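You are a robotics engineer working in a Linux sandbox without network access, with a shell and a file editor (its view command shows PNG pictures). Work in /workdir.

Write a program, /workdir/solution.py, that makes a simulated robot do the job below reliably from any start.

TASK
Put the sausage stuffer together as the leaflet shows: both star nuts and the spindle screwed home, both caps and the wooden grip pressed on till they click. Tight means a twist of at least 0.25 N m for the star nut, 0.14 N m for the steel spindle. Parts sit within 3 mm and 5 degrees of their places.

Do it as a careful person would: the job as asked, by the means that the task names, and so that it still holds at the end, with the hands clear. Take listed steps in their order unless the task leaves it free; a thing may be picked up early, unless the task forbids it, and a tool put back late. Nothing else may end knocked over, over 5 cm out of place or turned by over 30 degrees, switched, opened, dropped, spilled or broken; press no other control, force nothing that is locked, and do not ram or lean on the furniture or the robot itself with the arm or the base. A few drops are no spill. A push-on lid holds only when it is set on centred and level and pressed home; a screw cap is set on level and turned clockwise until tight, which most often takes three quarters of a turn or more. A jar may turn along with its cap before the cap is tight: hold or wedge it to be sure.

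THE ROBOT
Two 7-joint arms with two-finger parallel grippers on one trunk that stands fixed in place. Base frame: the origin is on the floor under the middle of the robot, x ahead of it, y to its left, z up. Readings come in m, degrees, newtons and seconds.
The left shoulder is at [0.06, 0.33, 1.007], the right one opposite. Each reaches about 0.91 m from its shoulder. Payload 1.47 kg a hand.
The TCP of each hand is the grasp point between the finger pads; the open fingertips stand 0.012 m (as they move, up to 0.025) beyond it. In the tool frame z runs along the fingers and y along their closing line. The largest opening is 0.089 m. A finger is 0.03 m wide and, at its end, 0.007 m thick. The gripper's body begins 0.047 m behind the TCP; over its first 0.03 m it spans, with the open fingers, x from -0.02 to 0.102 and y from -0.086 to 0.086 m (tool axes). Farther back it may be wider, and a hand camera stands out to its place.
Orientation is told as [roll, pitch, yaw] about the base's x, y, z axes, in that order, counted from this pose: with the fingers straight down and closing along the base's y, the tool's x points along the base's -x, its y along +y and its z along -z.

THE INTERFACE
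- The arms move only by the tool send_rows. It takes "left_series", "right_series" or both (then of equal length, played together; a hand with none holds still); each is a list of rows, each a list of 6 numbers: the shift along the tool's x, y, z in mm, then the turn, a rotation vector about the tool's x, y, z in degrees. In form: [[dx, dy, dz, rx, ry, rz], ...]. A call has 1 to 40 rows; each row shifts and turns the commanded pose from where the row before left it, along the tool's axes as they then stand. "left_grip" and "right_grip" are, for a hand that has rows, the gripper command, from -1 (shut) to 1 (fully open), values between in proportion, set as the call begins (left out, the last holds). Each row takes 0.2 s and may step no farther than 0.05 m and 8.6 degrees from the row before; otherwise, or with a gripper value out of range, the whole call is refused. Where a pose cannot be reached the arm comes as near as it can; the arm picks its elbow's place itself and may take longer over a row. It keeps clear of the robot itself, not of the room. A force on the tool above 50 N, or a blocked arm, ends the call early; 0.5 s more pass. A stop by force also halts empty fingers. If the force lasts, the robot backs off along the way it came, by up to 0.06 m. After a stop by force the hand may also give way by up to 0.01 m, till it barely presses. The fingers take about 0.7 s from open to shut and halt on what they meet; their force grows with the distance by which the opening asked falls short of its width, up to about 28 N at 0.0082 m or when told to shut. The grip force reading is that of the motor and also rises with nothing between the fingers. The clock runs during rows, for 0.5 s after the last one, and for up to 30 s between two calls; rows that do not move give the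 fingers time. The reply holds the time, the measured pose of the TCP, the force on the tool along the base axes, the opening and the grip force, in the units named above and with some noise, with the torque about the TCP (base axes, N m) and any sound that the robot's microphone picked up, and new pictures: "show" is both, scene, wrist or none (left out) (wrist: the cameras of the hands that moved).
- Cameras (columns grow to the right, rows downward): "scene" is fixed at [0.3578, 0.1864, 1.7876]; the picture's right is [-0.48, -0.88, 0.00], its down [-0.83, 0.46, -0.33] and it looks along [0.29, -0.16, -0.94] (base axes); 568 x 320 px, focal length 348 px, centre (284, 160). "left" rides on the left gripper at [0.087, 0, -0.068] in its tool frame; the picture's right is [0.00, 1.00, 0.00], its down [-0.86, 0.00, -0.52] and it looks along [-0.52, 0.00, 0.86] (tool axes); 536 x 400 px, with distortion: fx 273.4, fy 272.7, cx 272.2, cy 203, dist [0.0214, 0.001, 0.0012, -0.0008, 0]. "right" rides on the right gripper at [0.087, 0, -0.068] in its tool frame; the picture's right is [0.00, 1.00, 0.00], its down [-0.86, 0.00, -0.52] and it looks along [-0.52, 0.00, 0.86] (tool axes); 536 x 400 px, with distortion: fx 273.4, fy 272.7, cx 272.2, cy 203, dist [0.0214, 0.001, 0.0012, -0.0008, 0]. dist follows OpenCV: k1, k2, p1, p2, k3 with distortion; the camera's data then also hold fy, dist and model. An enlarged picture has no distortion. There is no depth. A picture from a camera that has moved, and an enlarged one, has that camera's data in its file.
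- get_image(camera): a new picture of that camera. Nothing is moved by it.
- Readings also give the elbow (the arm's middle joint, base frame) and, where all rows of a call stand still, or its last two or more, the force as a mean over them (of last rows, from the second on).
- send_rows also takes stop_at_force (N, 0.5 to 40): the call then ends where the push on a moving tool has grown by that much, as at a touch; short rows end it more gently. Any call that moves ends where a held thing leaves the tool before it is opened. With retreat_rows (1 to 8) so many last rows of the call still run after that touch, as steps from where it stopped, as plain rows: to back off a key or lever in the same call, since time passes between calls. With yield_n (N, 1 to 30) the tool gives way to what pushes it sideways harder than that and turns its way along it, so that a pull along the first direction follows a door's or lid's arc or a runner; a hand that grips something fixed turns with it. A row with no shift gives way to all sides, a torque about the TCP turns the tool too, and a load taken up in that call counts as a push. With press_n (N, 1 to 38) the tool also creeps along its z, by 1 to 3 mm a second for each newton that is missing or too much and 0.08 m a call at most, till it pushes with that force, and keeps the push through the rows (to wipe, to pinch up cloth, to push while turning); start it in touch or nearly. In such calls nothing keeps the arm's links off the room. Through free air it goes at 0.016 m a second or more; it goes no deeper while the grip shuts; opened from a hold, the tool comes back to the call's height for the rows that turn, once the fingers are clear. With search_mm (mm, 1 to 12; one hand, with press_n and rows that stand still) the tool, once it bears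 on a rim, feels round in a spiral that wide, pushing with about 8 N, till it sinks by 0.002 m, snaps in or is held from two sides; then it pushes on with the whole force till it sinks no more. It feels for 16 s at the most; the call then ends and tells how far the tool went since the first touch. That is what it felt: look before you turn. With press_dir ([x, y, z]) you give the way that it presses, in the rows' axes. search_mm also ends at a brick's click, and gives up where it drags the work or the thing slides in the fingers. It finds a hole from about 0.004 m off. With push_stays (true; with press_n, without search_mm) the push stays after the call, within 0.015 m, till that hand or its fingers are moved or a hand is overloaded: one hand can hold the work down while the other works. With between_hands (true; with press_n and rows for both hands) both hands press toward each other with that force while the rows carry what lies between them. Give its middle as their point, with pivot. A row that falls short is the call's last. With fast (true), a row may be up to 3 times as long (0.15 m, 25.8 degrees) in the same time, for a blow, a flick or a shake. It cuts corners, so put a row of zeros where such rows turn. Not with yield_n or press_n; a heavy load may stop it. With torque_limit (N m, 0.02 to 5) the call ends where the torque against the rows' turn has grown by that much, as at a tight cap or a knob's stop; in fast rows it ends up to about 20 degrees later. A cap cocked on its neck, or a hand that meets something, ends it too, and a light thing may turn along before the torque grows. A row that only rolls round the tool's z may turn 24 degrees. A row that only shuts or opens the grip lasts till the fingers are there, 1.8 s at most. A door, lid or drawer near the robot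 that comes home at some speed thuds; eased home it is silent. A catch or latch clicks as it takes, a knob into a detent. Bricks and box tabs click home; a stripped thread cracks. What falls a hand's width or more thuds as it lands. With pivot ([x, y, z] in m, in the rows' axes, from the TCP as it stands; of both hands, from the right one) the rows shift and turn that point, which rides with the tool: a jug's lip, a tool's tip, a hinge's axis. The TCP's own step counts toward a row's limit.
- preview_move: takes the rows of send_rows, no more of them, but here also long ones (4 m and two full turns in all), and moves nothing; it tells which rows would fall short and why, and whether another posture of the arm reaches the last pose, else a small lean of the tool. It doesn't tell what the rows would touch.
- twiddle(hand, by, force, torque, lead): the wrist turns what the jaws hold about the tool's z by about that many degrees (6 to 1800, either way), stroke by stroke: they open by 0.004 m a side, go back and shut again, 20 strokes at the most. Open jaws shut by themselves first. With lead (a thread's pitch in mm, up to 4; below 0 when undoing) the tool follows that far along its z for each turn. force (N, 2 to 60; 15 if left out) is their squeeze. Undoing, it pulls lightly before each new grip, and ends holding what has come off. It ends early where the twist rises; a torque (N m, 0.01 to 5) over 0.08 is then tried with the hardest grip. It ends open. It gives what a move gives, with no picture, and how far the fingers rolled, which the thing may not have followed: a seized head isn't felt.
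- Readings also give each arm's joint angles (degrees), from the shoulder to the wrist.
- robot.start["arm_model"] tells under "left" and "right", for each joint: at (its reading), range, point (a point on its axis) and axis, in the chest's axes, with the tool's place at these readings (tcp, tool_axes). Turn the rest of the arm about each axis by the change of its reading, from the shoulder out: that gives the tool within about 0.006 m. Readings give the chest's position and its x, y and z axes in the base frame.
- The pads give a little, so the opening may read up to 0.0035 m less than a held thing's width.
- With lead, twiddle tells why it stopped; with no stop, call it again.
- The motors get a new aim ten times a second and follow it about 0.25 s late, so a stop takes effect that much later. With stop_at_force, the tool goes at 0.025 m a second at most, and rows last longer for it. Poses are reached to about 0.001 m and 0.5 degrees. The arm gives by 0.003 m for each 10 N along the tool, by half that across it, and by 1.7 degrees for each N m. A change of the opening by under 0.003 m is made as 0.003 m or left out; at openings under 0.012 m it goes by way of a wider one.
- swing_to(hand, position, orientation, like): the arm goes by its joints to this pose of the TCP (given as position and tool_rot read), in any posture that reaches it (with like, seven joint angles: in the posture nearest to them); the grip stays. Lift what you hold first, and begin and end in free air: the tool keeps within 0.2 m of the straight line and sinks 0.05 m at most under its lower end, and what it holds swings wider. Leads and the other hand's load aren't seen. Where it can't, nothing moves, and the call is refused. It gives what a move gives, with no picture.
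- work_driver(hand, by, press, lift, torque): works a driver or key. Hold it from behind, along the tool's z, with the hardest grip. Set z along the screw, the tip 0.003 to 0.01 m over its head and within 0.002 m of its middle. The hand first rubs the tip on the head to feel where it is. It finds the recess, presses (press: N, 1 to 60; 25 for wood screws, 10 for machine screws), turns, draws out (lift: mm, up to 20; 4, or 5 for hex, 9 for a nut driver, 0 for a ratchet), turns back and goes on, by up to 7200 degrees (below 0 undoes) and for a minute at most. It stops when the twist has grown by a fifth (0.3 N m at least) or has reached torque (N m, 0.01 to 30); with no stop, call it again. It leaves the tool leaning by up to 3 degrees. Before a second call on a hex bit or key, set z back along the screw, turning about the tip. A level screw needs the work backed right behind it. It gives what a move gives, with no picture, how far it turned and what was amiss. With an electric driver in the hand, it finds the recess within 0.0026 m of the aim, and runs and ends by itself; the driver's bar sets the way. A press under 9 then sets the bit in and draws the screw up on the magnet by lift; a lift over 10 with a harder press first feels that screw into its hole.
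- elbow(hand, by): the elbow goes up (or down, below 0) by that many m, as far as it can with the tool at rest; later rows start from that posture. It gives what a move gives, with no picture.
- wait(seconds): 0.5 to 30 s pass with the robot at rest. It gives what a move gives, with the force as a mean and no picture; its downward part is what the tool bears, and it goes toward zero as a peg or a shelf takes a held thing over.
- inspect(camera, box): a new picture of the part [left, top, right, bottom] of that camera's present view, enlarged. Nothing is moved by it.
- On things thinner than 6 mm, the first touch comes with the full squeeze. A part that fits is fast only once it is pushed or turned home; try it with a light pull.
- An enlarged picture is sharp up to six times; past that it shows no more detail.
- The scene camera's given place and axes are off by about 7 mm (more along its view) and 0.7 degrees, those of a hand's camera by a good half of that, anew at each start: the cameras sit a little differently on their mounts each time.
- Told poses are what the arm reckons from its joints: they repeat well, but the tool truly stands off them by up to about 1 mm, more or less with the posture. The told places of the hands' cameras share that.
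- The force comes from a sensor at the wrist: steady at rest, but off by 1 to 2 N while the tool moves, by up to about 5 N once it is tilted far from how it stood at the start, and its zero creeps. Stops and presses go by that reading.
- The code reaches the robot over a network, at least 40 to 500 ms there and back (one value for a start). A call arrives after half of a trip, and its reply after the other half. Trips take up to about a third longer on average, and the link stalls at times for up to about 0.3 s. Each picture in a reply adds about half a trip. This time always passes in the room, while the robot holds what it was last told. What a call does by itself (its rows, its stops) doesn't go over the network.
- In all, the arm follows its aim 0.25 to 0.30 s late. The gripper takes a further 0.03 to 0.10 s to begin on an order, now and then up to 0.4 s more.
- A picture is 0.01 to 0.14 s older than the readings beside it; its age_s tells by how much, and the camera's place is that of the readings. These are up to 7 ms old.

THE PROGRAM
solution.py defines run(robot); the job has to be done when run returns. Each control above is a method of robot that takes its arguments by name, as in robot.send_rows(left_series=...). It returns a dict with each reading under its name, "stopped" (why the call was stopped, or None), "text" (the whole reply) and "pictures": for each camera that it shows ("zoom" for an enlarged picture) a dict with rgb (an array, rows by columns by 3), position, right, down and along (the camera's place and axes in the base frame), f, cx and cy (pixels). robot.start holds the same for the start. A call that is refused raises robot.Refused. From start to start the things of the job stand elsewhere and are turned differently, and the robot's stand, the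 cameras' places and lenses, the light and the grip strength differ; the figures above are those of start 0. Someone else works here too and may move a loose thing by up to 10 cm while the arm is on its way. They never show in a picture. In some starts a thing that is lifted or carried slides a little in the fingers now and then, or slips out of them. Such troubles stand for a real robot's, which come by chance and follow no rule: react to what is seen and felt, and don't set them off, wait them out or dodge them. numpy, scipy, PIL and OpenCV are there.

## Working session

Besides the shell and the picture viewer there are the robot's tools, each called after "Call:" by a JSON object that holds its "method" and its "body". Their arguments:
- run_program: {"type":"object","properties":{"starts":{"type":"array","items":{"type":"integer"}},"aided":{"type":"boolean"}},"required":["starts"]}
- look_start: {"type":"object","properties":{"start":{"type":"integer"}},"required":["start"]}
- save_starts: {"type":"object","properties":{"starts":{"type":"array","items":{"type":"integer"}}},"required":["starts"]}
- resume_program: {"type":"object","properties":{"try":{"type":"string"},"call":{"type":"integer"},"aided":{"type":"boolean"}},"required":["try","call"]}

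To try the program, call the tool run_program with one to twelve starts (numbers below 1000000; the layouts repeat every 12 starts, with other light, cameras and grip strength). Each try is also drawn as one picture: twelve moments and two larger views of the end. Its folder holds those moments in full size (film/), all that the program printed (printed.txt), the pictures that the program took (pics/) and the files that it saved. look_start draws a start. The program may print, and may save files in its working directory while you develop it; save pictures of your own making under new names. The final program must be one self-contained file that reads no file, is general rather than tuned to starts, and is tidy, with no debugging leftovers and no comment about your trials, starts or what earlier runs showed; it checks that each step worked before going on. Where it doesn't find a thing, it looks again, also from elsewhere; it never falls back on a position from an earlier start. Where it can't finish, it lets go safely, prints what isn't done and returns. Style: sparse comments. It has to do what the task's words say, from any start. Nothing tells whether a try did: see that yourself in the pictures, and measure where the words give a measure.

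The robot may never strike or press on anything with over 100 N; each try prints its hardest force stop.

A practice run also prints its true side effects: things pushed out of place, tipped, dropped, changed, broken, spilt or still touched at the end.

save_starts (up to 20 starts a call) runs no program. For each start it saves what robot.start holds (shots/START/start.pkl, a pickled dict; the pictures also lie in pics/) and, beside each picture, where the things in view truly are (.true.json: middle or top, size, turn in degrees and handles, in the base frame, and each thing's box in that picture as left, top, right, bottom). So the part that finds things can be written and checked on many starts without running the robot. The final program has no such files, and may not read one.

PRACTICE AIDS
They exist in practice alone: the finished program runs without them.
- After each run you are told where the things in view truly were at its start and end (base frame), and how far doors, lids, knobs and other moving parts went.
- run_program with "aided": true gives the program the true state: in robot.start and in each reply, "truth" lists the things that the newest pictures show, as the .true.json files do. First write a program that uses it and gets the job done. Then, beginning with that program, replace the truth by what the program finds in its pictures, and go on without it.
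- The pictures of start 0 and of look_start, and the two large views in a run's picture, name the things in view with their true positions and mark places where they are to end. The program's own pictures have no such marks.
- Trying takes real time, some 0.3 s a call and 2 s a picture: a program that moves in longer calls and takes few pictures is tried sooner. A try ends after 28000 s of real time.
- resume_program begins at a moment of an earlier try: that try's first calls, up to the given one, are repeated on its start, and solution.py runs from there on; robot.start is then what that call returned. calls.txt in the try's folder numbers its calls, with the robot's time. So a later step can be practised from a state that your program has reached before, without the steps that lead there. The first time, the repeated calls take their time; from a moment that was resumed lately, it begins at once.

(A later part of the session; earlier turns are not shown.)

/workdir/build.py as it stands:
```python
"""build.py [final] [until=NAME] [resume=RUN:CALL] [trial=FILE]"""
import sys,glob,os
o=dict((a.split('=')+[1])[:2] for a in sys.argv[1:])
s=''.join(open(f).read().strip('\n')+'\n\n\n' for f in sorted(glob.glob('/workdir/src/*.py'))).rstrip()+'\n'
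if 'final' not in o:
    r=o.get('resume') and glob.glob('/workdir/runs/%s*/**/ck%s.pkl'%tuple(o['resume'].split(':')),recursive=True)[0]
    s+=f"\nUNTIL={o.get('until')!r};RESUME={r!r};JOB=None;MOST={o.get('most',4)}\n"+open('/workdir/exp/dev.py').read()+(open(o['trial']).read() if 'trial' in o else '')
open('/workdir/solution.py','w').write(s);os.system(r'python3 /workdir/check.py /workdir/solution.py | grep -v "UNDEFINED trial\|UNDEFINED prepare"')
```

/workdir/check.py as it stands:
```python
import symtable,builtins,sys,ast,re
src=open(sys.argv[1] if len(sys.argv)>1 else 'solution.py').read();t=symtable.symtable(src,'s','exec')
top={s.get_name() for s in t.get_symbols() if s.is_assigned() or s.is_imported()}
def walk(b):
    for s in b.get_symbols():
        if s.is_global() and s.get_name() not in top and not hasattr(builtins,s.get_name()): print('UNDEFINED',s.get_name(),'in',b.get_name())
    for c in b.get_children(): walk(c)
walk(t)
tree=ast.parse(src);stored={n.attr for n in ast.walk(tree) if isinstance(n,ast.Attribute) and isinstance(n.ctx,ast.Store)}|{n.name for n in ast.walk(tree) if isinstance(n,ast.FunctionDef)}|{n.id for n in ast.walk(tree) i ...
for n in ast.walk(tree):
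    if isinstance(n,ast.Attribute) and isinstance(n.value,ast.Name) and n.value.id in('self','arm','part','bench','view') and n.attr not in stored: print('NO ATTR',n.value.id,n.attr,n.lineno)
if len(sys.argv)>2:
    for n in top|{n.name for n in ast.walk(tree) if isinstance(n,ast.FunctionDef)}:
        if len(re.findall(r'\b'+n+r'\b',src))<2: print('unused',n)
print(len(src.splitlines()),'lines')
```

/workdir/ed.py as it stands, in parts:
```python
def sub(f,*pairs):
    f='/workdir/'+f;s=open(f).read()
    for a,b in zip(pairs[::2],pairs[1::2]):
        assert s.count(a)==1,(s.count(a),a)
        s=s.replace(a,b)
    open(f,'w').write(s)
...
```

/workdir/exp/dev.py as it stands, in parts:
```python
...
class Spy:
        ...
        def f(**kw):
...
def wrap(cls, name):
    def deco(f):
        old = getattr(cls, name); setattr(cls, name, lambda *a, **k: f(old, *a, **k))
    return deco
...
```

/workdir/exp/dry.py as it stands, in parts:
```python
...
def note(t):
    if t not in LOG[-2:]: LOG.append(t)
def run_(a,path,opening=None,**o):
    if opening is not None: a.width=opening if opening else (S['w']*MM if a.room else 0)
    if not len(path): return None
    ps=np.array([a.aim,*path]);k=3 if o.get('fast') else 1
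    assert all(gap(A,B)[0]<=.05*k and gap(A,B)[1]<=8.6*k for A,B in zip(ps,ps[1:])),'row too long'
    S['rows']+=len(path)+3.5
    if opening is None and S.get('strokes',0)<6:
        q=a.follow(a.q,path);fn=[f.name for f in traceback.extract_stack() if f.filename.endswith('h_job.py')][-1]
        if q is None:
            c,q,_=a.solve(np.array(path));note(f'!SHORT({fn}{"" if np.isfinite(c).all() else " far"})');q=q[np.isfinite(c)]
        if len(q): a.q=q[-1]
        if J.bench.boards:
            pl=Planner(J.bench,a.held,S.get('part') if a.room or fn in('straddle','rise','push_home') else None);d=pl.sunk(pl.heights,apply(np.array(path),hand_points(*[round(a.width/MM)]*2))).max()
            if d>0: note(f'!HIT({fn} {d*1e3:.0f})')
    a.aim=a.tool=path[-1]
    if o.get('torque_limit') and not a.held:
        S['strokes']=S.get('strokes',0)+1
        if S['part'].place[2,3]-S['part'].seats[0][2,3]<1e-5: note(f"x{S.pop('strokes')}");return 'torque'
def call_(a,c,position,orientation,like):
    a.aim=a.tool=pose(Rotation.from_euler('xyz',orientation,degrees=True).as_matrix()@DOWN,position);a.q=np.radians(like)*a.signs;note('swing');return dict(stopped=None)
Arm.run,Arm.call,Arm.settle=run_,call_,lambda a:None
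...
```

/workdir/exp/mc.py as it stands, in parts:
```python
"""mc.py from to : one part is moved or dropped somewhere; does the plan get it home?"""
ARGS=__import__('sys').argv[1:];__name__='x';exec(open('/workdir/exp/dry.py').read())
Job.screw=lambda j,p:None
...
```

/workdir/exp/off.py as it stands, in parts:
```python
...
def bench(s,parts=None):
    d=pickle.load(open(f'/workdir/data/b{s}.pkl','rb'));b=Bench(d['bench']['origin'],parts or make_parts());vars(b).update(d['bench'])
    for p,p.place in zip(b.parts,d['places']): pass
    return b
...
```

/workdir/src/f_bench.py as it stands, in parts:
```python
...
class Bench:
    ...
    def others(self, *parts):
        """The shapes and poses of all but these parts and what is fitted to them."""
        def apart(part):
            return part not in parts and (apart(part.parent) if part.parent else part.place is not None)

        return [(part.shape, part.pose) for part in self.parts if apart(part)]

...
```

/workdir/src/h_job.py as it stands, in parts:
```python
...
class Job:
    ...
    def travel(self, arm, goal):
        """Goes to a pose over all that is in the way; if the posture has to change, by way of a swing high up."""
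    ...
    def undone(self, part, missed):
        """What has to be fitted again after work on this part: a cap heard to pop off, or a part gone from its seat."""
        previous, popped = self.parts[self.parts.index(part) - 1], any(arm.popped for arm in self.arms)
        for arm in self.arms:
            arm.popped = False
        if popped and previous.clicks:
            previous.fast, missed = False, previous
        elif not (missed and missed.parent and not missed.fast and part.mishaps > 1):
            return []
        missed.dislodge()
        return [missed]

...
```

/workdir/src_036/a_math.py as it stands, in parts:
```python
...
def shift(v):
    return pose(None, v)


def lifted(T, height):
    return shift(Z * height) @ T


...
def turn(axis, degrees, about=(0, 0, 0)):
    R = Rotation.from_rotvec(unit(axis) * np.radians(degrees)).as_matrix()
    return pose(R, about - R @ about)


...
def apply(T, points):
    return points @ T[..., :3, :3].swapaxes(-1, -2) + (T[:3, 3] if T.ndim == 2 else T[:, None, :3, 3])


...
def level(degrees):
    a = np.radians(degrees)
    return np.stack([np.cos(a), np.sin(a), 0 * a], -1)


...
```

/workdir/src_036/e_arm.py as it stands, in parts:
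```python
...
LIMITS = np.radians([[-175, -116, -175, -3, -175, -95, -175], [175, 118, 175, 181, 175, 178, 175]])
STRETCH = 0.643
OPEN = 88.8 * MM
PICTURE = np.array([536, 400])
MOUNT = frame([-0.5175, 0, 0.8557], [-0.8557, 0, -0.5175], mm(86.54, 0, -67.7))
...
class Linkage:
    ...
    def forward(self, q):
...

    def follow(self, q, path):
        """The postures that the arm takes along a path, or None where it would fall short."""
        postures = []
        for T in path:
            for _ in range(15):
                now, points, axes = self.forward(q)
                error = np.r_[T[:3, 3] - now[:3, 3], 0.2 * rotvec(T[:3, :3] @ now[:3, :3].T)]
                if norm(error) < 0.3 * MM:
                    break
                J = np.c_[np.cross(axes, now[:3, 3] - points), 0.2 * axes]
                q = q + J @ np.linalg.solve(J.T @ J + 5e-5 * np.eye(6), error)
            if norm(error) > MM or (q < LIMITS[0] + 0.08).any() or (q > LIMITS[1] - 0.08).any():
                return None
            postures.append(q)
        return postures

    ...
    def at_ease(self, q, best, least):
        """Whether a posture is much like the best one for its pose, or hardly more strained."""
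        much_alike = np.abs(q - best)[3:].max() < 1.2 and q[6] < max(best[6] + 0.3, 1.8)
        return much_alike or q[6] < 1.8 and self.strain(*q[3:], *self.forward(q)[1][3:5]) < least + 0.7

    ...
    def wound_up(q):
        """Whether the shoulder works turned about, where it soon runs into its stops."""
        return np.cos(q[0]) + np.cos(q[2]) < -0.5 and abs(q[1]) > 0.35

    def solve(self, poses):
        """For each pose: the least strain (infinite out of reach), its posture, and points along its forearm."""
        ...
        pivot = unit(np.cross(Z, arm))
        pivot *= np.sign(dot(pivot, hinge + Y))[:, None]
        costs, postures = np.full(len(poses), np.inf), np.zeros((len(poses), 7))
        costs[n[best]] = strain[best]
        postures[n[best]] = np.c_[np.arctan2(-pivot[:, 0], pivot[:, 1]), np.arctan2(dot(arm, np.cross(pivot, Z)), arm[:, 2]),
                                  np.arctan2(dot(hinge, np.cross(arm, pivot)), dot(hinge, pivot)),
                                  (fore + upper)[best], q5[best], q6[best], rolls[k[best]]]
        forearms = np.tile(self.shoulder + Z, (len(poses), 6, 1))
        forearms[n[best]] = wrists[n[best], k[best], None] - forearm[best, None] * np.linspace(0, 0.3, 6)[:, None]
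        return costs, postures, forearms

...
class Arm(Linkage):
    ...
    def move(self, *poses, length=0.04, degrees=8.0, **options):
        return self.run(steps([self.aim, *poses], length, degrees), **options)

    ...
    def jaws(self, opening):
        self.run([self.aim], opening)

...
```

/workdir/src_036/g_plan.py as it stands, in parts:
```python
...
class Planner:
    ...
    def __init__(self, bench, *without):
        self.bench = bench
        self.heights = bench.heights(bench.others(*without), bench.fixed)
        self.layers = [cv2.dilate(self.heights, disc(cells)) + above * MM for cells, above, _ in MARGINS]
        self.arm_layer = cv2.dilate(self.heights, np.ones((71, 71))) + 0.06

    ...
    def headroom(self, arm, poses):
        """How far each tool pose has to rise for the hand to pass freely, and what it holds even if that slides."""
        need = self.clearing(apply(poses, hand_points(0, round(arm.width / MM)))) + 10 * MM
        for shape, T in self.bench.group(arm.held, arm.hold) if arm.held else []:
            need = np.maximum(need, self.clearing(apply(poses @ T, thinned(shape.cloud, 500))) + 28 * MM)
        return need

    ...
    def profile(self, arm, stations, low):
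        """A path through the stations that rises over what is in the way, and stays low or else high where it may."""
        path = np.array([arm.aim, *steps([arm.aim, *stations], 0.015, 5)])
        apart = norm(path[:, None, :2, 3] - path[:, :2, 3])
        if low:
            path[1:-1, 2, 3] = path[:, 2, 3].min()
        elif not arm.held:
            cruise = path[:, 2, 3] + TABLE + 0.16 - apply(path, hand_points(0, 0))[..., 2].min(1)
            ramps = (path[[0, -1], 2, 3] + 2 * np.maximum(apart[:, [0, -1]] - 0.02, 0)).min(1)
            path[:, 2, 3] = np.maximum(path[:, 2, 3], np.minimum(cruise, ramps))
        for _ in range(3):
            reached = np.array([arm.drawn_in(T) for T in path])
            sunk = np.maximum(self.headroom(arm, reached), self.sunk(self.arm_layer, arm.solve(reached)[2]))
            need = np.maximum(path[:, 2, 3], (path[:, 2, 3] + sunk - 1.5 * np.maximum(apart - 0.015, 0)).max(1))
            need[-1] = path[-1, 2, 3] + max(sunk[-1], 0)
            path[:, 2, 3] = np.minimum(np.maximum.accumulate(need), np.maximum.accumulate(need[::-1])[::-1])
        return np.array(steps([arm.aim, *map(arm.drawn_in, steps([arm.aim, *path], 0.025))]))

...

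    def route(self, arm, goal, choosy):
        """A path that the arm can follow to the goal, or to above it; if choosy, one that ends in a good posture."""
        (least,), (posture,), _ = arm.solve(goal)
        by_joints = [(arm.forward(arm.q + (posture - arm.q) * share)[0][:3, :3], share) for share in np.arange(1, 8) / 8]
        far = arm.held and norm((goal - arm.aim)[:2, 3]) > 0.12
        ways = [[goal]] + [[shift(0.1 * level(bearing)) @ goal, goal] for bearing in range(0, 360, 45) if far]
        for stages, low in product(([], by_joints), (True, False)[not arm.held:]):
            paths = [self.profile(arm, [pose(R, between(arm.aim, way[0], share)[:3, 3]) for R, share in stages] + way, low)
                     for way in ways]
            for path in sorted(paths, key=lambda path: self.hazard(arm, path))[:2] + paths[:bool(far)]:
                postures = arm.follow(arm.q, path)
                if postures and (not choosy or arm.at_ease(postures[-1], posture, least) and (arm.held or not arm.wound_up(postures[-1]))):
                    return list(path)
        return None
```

View /workdir/v/a.png

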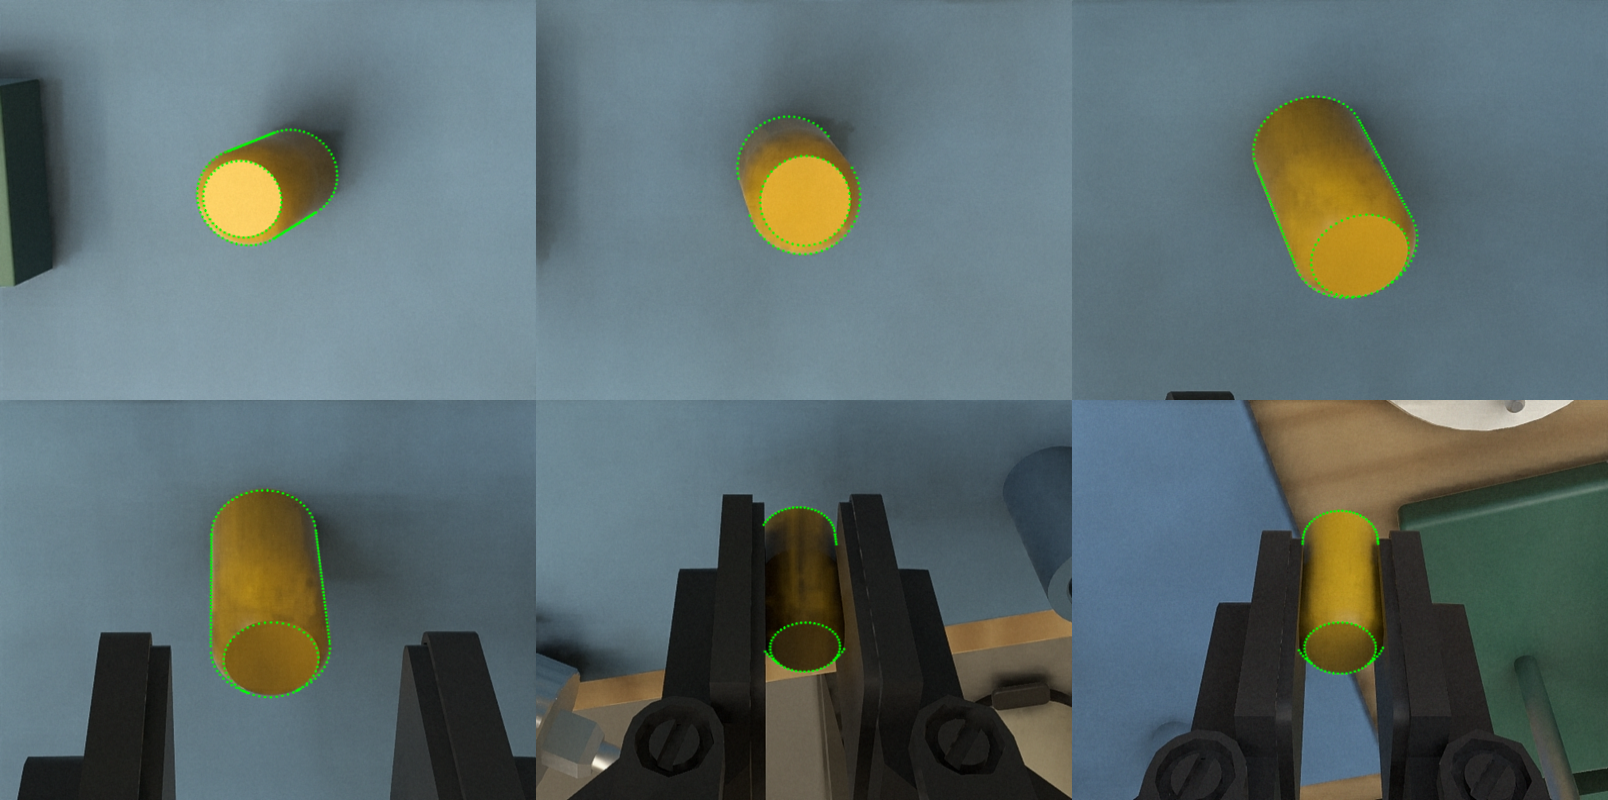

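```bash
cd /workdir && cp -r src src_040 && python3 - <<'E'
from ed import *
sub('src/e_arm.py','STRETCH = 0.643\n','STRETCH = 0.643\nALONG_FOREARM = np.linspace(0, 0.3, 6)[:, None]\n',
'forearm[best, None] * np.linspace(0, 0.3, 6)[:, None]','forearm[best, None] * ALONG_FOREARM',
'''    def follow(self, q, path):''','''    def forearm(self, q):
        _, points, axes = self.forward(q)
        return points[4] - axes[4] * ALONG_FOREARM

    def follow(self, q, path):''')
sub('exp/dry.py',"            if d>0: note(f'!HIT({fn} {d*1e3:.0f})')\n","""            if d>0: note(f'!HIT({fn} {d*1e3:.0f})')
            if len(q):
                fa=np.concatenate([f[0]+(f[-1]-f[0])*np.linspace(-.1,1,12)[:,None] for f in map(a.forearm,q)]);c=np.concatenate([apply(T,s.cloud[::5]) for s,T in J.bench.others(a.held)]);c=c[c[:,2]>.8]
                from scipy.spatial import cKDTree
                d=cKDTree(c).query(fa)[0].min()
                if d<.1: note(f'!ARM({fn} {d*1e3:.0f})')
""")
E
export OMP_NUM_THREADS=1 OPENBLAS_NUM_THREADS=1; (python3 exp/dry.py 0 1 2 3 4 5 > /tmp/d0a.txt &  python3 exp/dry.py 6 7 8 9 10 11 > /tmp/d0b.txt; wait); cat /tmp/d0?.txt | sed 's/ !SHORT(screw)//g'
```

```text
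0 |cani l3.3 t15 in15 |nozz l2.7 t21 in15 |vent r0.2 t9 set0 r2.3 t15 in15 |pist r3.1 t30 in30 |tube r2.0 t30 in30 |tube r5.1 t40 in40 |cros l1.9 t20 in20 |star l1.1 t10 in10 l2.0 t20 x99 |star r1.5 t20 in20 r1.3 t20 x36 |spin r4.9 t22 in60 l4.2 t30 x36 |hand l0.4 t10 in10 |red  l6.4 t10 in80 |wood r1.5 t30 in30 || sim 1564s cpu 40s
1 |cani l0.1 t0 in0 |nozz l2.8 t14 in15 |vent l0.0 t0 set0 r4.6 t15 in15 |pist l1.0 t0 in0 |tube l2.0 t30 in30 |tube r2.0 t30 in30 |cros l1.7 t20 in20 |star l0.1 t0 in0 l0.5 t0 x13 |star l1.7 t13 in10 l1.8 t20 x99 |spin r5.3 t7 in75 l3.2 t15 swing x19 |hand l0.2 t10 in10 |red  l1.5 t10 in10 |wood l0.8 t15 in15 || sim 1472s cpu 43s
2 |cani l2.8 t15 in15 |nozz l0.7 t6 in1 |vent l0.1 t9 set0 r1.4 t0 in0 |pist l2.3 t30 in30 |tube r3.1 t40 in40 |tube l2.0 t30 in30 |cros l1.7 t20 in20 |star l1.3 t20 in20 l2.3 t30 x99 |star l2.5 t30 in30 l2.2 t30 x36 |spin r6.0 t8 in75 l5.2 t30 swing x97 |hand l0.3 t10 in10 |red  l2.4 t20 in20 |wood l0.7 t15 in15 || sim 1836s cpu 45s
3 |cani l0.1 t0 in0 |nozz l0.9 t0 swing in0 |vent l0.3 t0 set0 l2.7 t15 in15 |pist l0.9 t0 in0 |tube swing l1.4 t0 in0 |tube l1.5 t0 in0 |cros l0.3 t0 in0 |star l0.0 t0 swing in0 l0.4 t0 x51 |star l0.1 t0 in0 l0.4 t0 x51 |spin l2.1 t15 in15 l2.7 t0 swing x49 |hand swing l0.4 t0 in0 |red  l4.8 t10 swing !ARM(travel 77) in80 |wood l0.3 t0 in0 || sim 1408s cpu 44s
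4 |cani l0.0 t0 in0 |nozz l0.4 t0 in0 |vent l0.0 t0 set0 r4.1 t0 l1.9 t0 in0 |pist l1.4 t0 in0 |tube r1.7 t10 in10 |tube r2.0 t30 in30 |cros r1.2 t10 in10 |star l0.0 t0 in0 l0.3 t0 x51 |star l0.8 t10 in10 l2.3 t30 x99 |spin r5.1 t16 swing in60 l2.8 t0 x49 |hand l0.0 t0 in0 |red  l1.5 t10 in10 |wood l0.7 t15 in15 || sim 1687s cpu 48s
5 |cani r3.3 t15 in15 |nozz r6.4 t38 set39 !ARM(travel 73) !ARM(carry 67) !ARM(rise 75) !ARM(travel 99) r0.5 t6 in0 |vent r0.0 t0 set0 r1.7 t0 in0 |pist r0.6 t0 in0 |tube r1.5 t0 in0 |tube r1.5 t0 in0 |cros r0.6 t0 in0 |star r0.7 t10 in10 r0.3 t0 x51 |star r5.2 t37 in40 r0.3 t0 x51 |spin r6.1 t52 swing in30 r2.7 t0 x49 |hand r1.0 t20 in20 |red  r0.6 t0 in0 |wood swing r1.6 t30 in30 || sim 1423s cpu 43s
6 |cani l0.0 t0 in0 |nozz l1.7 t9 in15 |vent l0.0 t0 set0 r6.7 t45 in45 |pist l0.6 t0 in0 |tube r1.7 t10 in10 |tube l2.0 t30 in30 |cros l1.7 t20 in20 |star l1.5 t13 in10 l0.3 t0 x51 |star r3.4 t40 in40 l1.3 t20 x19 |spin r5.1 t16 swing in60 l2.8 t0 x49 |hand l0.0 t0 in0 |red  r2.4 t20 in20 |wood r1.2 t15 in15 || sim 1402s cpu 42s
7 |cani l0.2 t5 in5 |nozz l4.9 t5 in15 |vent l0.0 t0 set0 r1.5 t0 in0 |pist l1.8 t10 in10 |tube r2.0 t30 in30 |tube l2.0 t30 in30 |cros l1.3 t10 in10 |star l0.6 t10 in10 l1.3 t20 x99 |star r1.4 t20 in20 l1.6 t20 swing x99 |spin r6.0 t23 in60 l4.0 t15 x19 |hand l0.2 t10 in10 |red  r5.3 t10 in80 |wood l1.4 t30 in30 || sim 1808s cpu 47s
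8 |cani l0.0 t0 in0 |nozz l5.0 t16 in15 |vent l0.0 t0 set0 r1.7 t0 in0 |pist l0.7 t0 in0 |tube l2.0 t30 in30 |tube l3.2 t40 in40 |cros l1.7 t20 in20 |star swing l0.6 t10 in10 l0.4 t0 x51 |star l1.5 t12 in10 l0.6 t10 x19 |spin r11.6 t7 set7 r4.6 t22 in60 l2.5 t0 x13 |hand l0.0 t0 in0 |red  l1.9 t10 in10 |wood r1.0 t15 in15 || sim 1394s cpu 54s
9 |cani l0.1 t0 in0 |nozz l0.9 t0 in0 |vent l0.0 t0 set0 r1.5 t0 in0 |pist l0.7 t0 in0 |tube r2.0 t30 in30 |tube l2.0 t30 in30 |cros r2.6 t30 in30 |star l0.8 t3 in0 l0.5 t0 x51 |star l0.6 t10 in10 l1.5 t20 x19 |spin r6.5 t7 in90 l3.1 t15 swing x19 |hand l0.1 t0 in0 |red  l2.3 t20 in20 |wood r1.9 t30 in30 || sim 1307s cpu 40s
10 |cani l0.0 t0 in0 |nozz l0.4 t0 in0 |vent l0.0 t0 set0 r2.2 t15 in15 |pist l1.0 t0 in0 |tube r2.0 t30 in30 |tube l3.2 t40 in40 |cros l1.7 t20 in20 |star r1.0 t10 in10 l0.7 t10 x19 |star l0.0 t0 in0 l0.4 t0 x51 |spin r5.6 t16 swing in60 l2.6 t0 x13 |hand l0.0 t0 in0 |red  l0.7 t0 in0 |wood r1.2 t15 in15 || sim 1328s cpu 43s
11 |cani l0.2 t0 in0 |nozz l3.4 t21 in15 |vent l1.1 t20 set20 l1.5 t0 in0 |pist swing l0.7 t0 in0 |tube l1.4 t0 in0 |tube l1.6 t0 in0 |cros swing l0.3 t0 in0 |star l0.0 t0 in0 l0.3 t0 x51 |star l0.1 t0 in0 l0.5 t0 x51 |spin l6.3 t8 swing in90 l2.7 t0 x49 |hand l0.4 t10 in10 |red  swing l0.6 t0 in0 |wood l0.3 t0 in0 || sim 1410s cpu 46s
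```

```bash
cd /workdir && python3 - <<'E'
from ed import *
sub('src/g_plan.py','cv2.dilate(self.heights, np.ones((71, 71))) + 0.06','cv2.dilate(self.heights, np.ones((101, 101))) + 0.085',
'''            sunk = np.maximum(self.headroom(arm, reached), self.sunk(self.arm_layer, arm.solve(reached)[2]))
''','''            forearms = [arm.forearm(q) for q in arm.follow(arm.q, reached)] or arm.solve(reached)[2]
            sunk = np.maximum(self.headroom(arm, reached), self.sunk(self.arm_layer, np.array(forearms)))
''',
'''                if postures and (not choosy or arm.at_ease(postures[-1], posture, least) and (arm.held or not arm.wound_up(postures[-1]))):
                    return list(path)
''','''                if postures and (not choosy or self.suits(arm, postures[-1], posture, least)):
                    return list(path)
''',
'''    def route(self, arm, goal, choosy):''','''    def suits(self, arm, q, best, least):
        """Whether a posture will do instead of the best one: at ease, and with as much room to sink its forearm."""
        sunk, best_sunk = (self.sunk(self.arm_layer, arm.forearm(posture)) for posture in (q, best))
        return arm.at_ease(q, best, least) and (arm.held or not arm.wound_up(q)) and sunk < max(best_sunk + 0.01, -0.06)

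    def route(self, arm, goal, choosy):''')
sub('src/e_arm.py','''along a path, or None where it would fall short."""''','''along a path; none if it would fall short."""''',
'''                return None
            postures.append(q)''','''                return []
            postures.append(q)''')
sub('exp/dry.py','if q is None:','if not q:')
E
grep -n "follow(" src/*.py | cut -c1-170
export OMP_NUM_THREADS=1 OPENBLAS_NUM_THREADS=1; (python3 exp/dry.py 0 1 2 3 4 5 > /tmp/d1a.txt &  python3 exp/dry.py 6 7 8 9 10 11 > /tmp/d1b.txt; wait); cat /tmp/d0?.txt | sed 's/ !SHORT(screw)//g' | tr '|' '\n' > /tmp/x0;  cat /tmp/d1?.txt | sed 's/ !SHORT(screw)//g' | tr '|' '\n' > /tmp/x1; diff -U0 -F '^[0-9]' /tmp/x0 /tmp/x1
```

```text
src/e_arm.py:42:    def follow(self, q, path):
src/e_arm.py:210:        while most > 15 and not self.follow(self.q, [turn(Z, -spin, axis) @ self.aim for spin in range(0, most + 1, 5)]):
src/g_plan.py:178:            forearms = [arm.forearm(q) for q in arm.follow(arm.q, reached)] or arm.solve(reached)[2]
src/g_plan.py:209:                postures = arm.follow(arm.q, path)
src/h_job.py:53:                postures = arm.follow(arm.solve(goal)[1][0], upward) or arm.solve(upward[-1])[1]
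--- /tmp/x0	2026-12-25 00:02:49.901226354 +0000
+++ /tmp/x1	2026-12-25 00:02:49.909226354 +0000
@@ -16 +16 @@ 0
- sim 1564s cpu 40s
+ sim 1564s cpu 45s
@@ -32 +32 @@ 1
- sim 1472s cpu 43s
+ sim 1472s cpu 51s
@@ -48 +48 @@ 2
- sim 1836s cpu 45s
+ sim 1836s cpu 51s
@@ -61 +61 @@ 3
-red  l4.8 t10 swing !ARM(travel 77) in80 
+red  l4.8 t10 swing !ARM(travel 92) in80 
@@ -64 +64 @@ 3
- sim 1408s cpu 44s
+ sim 1408s cpu 53s
@@ -80 +80 @@ 4
- sim 1687s cpu 48s
+ sim 1687s cpu 57s
@@ -83 +83 @@ 5
-nozz r6.4 t38 set39 !ARM(travel 73) !ARM(carry 67) !ARM(rise 75) !ARM(travel 99) r0.5 t6 in0 
+nozz r6.4 t38 set39 r0.7 t6 in0 
@@ -96 +96 @@ 5
- sim 1423s cpu 43s
+ sim 1412s cpu 50s
@@ -104 +104 @@ 6
-cros l1.7 t20 in20 
+cros l1.7 t20 swing in20 
@@ -112 +112 @@ 6
- sim 1402s cpu 42s
+ sim 1408s cpu 47s
@@ -128 +128 @@ 7
- sim 1808s cpu 47s
+ sim 1808s cpu 55s
@@ -144 +144 @@ 8
- sim 1394s cpu 54s
+ sim 1394s cpu 61s
@@ -160 +160 @@ 9
- sim 1307s cpu 40s
+ sim 1307s cpu 47s
@@ -176 +176 @@ 10
- sim 1328s cpu 43s
+ sim 1328s cpu 54s
@@ -179,3 +179,3 @@ 11
-nozz l3.4 t21 in15 
-vent l1.1 t20 set20 l1.5 t0 in0 
-pist swing l0.7 t0 in0 
+nozz swing l3.4 t21 in15 
+vent swing l1.1 t20 set20 swing l1.5 t0 in0 
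+pist l0.7 t0 in0 
@@ -188,2 +188,2 @@ 11
-hand l0.4 t10 in10 
-red  swing l0.6 t0 in0 
+hand l0.4 t10 swing in10 
+red  l0.6 t0 swing in0 
@@ -192 +192 @@ 11
- sim 1410s cpu 46s
+ sim 1400s cpu 56s
```

```bash
cd /workdir && python3 - <<'E'
from ed import *
sub('src/g_plan.py','best_sunk + 0.01, -0.06)','best_sunk + 0.01, -0.025)')
E
export OMP_NUM_THREADS=1 OPENBLAS_NUM_THREADS=1; (python3 exp/dry.py 3 5 > /tmp/d2a.txt &  python3 exp/dry.py 6 11 > /tmp/d2b.txt; wait); cat /tmp/d2?.txt | sed 's/ !SHORT(screw)//g'; ls exp/; grep "fit vent\|TROUBLE" runs/040*/out.txt | cut -c1-120
```

```text
3 |cani l0.1 t0 in0 |nozz l0.9 t0 swing in0 |vent l0.3 t0 set0 l2.7 t15 in15 |pist l0.9 t0 in0 |tube swing l1.4 t0 in0 |tube l1.5 t0 in0 |cros l0.3 t0 in0 |star l0.0 t0 swing in0 l0.4 t0 x51 |star l0.1 t0 in0 l0.4 t0 x51 |spin l2.1 t15 in15 l2.7 t0 swing x49 |hand swing l0.4 t0 in0 |red  l4.8 t10 swing !ARM(travel 92) in80 |wood l0.3 t0 in0 || sim 1408s cpu 55s
5 |cani r3.3 t15 in15 |nozz r6.4 t38 set39 r0.7 t6 in0 |vent r0.0 t0 set0 r1.7 t0 in0 |pist r0.6 t0 in0 |tube r1.5 t0 in0 |tube r1.5 t0 in0 |cros r0.6 t0 in0 |star r0.7 t10 in10 r0.3 t0 x51 |star r5.2 t37 in40 r0.3 t0 x51 |spin r6.1 t52 swing in30 r2.7 t0 x49 |hand r1.0 t20 in20 |red  r0.6 t0 in0 |wood swing r1.6 t30 in30 || sim 1412s cpu 50s
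6 |cani l0.0 t0 in0 |nozz l1.7 t9 in15 |vent l0.0 t0 set0 r6.7 t45 in45 |pist l0.6 t0 in0 |tube r1.7 t10 in10 |tube l2.0 t30 in30 |cros l1.7 t20 in20 |star l1.5 t13 in10 l0.3 t0 x51 |star r3.4 t40 in40 l1.3 t20 x19 |spin r5.1 t16 swing in60 l2.8 t0 x49 |hand l0.0 t0 in0 |red  r2.4 t20 in20 |wood r1.2 t15 in15 || sim 1402s cpu 50s
11 |cani l0.2 t0 in0 |nozz swing l3.4 t21 in15 |vent swing l1.1 t20 set20 swing l1.5 t0 in0 |pist l0.7 t0 in0 |tube l1.4 t0 in0 |tube l1.6 t0 in0 |cros swing l0.3 t0 in0 |star l0.0 t0 in0 l0.3 t0 x51 |star l0.1 t0 in0 l0.5 t0 x51 |spin l6.3 t8 swing in90 l2.7 t0 x49 |hand l0.4 t10 swing in10 |red  l0.6 t0 swing in0 |wood l0.3 t0 in0 || sim 1400s cpu 55s
ag.py
cal1.py
cal2.py
cal3.py
cal4.pkl
cal4.py
cal5.py
d1.py
d2.py
d3.py
d4.py
dck.py
dev.py
dims.py
drops.py
dry.py
e1.py
e2.py
e3.py
e4.py
e5.py
e6.py
ex.py
fa.py
fb.py
fing.py
lib.py
lib0.py
lib1.py
matches.pkl
mc.py
moves.py
obs.pkl
off.py
q1.py
q2.py
rc.py
rc2.py
rh.py
rm.py
show.py
slides.py
sup.py
t1.py
t10.py
t2.py
t3.py
t4.py
t5.py
t6.py
t7.py
t8.py
t9.py
t_jam.py
t_low.py
t_pop.py
tone.py
tone2.py
tone3.py
tr1.py
tr2.py
tr3.py
tr4.py
tr5.py
tr6.py
tr7.py
tr8.py
track.py
vis0.py
why.py
why2.py
why3.py
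why4.py
why5.py
runs/040_start228/out.txt:== ck 126 fit vent cap [390s]
runs/040_start230/out.txt:== ck 124 fit vent cap [395s]
runs/040_start230/out.txt:TROUBLE the spindle is not where it was measure:1615 < approach:1584 < examine:1593 < fit:1910
runs/040_start231/out.txt:TROUBLE the nozzle slipped out of the fingers read:836 < run:863 < move:876 < glide:879 < trav
runs/040_start231/out.txt:== ck 187 fit vent cap [459s]
runs/040_start231/out.txt:TROUBLE the spindle slid in the fingers pick:1694 < fit:1914
runs/040_start231/out.txt:TROUBLE the left arm was stopped: stopped in row 20 (left hand): the arm was blocked (forearm 
runs/040_start231/out.txt:TROUBLE the wooden grip is not where it was measure:1615 < approach:1584 < hover:1669 < push_h
runs/040_start231/out.txt:TROUBLE the wooden grip is not where it was measure:1615 < approach:1584 < hover:1669 < push_h
runs/040_start231/out.txt:TROUBLE no hand reaches the red cap hover:1665 < straddle:1673 < pick:1687 < fit:1914
runs/040_start231/out.txt:TROUBLE the red cap slid in the fingers pick:1694 < carry:1723 < plan:1756 < fit:1913
runs/040_start231/out.txt:TROUBLE no hand reaches the wooden grip hover:1665 < straddle:1673 < pick:1687 < fit:1914
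runs/040_start234/out.txt:== ck 124 fit vent cap [367s]
runs/040_start235/out.txt:== ck 130 fit vent cap [392s]
runs/040_start236/out.txt:TROUBLE the nozzle slipped out of the fingers read:836 < run:863 < move:876 < glide:879 < trav
runs/040_start236/out.txt:== ck 187 fit vent cap [485s]
runs/040_start236/out.txt:TROUBLE the tube slipped out of the fingers read:836 < run:863 < move:876 < glide:879 < travel
runs/040_start236/out.txt:TROUBLE the wooden grip slipped out of the fingers read:836 < run:863 < move:876 < glide:879 <
```

```bash
cd /workdir && cat > exp/t_drop.py <<'E'
DROPS = []; RNG = np.random.default_rng(int(time.time()))
@wrap(Job, 'offer')
def _(old, j, move, part):
    arm = move.arm
    if len(DROPS) < 3:
        DROPS.append(1)
        j.travel(arm, lifted(shift(level(RNG.random() * 360) * 0.02) @ arm.aim, 0.02) @ turn(X, 25))
        arm.jaws(0.05); arm.jaws(0)
    return old(j, move, part)
E
python3 build.py resume=040_start234:124 trial=exp/t_drop.py until=piston most=6
```

```text
2124 lines
```

Call:
{"method": "resume_program", "body": {"try": "runs/040_start234", "call": 124, "aided": true}}

```text
start 234: the program ran to its end; ended at 1824 s after 782 calls; force stops 0; side effects: none; picture: runs/041_start234/film.png
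truly, at the start (base frame, m): stuffer base middle [0.659, 0.096, 0.805], turned 9.0 degrees; filled canister middle [0.682, 0.399, 0.778], turned -88.0 degrees; white nozzle middle [0.713, 0.511, 0.74], turned 138.0 degrees; white piston middle [0.553, 0.277, 0.746], turned 71.0 degrees; green crossbar middle [0.655, -0.145, 0.744], turned -90.0 degrees; spacer tube middle [0.73, -0.105, 0.793], turned -90.0 degrees; spacer tube middle [0.73, -0.175, 0.793], turned -90.0 degrees; black handwheel middle [0.582, 0.496, 0.741], turned -88.0 degrees; star nut middle [0.828, -0.058, 0.73], turned 142.0 degrees; star nut middle [0.535, -0.128, 0.73], turned -151.0 degrees; yellow vent cap middle [0.804, -0.31, 0.733], turned -88.0 degrees; steel spindle middle [0.551, -0.307, 0.738], turned 135.0 degrees; red wheel cap middle [0.695, -0.158, 0.737], turned 97.0 degrees; wooden grip middle [0.754, -0.251, 0.748], turned 103.0 degrees; press parts board middle [0.66, -0.185, 0.739], turned -90.0 degrees; canister board middle [0.645, 0.398, 0.728], turned -88.0 degrees
truly, at the end (base frame, m): stuffer base middle [0.659, 0.096, 0.805], turned 9.0 degrees; filled canister middle [0.657, 0.106, 0.786], turned 9.0 degrees; white nozzle middle [0.674, 0.003, 0.763], turned 9.0 degrees; white piston middle [0.587, 0.294, 0.746], turned 0.0 degrees; green crossbar middle [0.655, -0.145, 0.744], turned -90.0 degrees; spacer tube middle [0.73, -0.105, 0.793], turned -90.0 degrees; spacer tube middle [0.73, -0.175, 0.793], turned -90.0 degrees; black handwheel middle [0.582, 0.496, 0.741], turned -88.0 degrees; star nut middle [0.828, -0.058, 0.73], turned 142.0 degrees; star nut middle [0.536, -0.128, 0.73], turned -154.0 degrees; yellow vent cap middle [0.566, -0.053,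 0.735], turned 149.0 degrees; steel spindle middle [0.551, -0.307, 0.739], turned 135.0 degrees; red wheel cap middle [0.695, -0.158, 0.737], turned 97.0 degrees; wooden grip middle [0.754, -0.251, 0.748], turned 102.0 degrees
truly, parts that move: smoker lid turns from 0 (shut) to 102 (open) degrees: -0 at the start, -0 to -0 on the way, -0 at the end
Looking again: the vent cap slipped out of the fingers
Looking again: no hand reaches the vent cap
Looking again: no hand reaches the vent cap
Looking again: no hand reaches the vent cap
Looking again: no hand reaches the vent cap
Looking again: no hand reaches the vent cap
left ['vent cap', 'piston', 'tube', 'tube', 'crossbar', 'star nut', 'star nut', 'spindle', 'handwheel', 'red cap', 'wooden grip']
```

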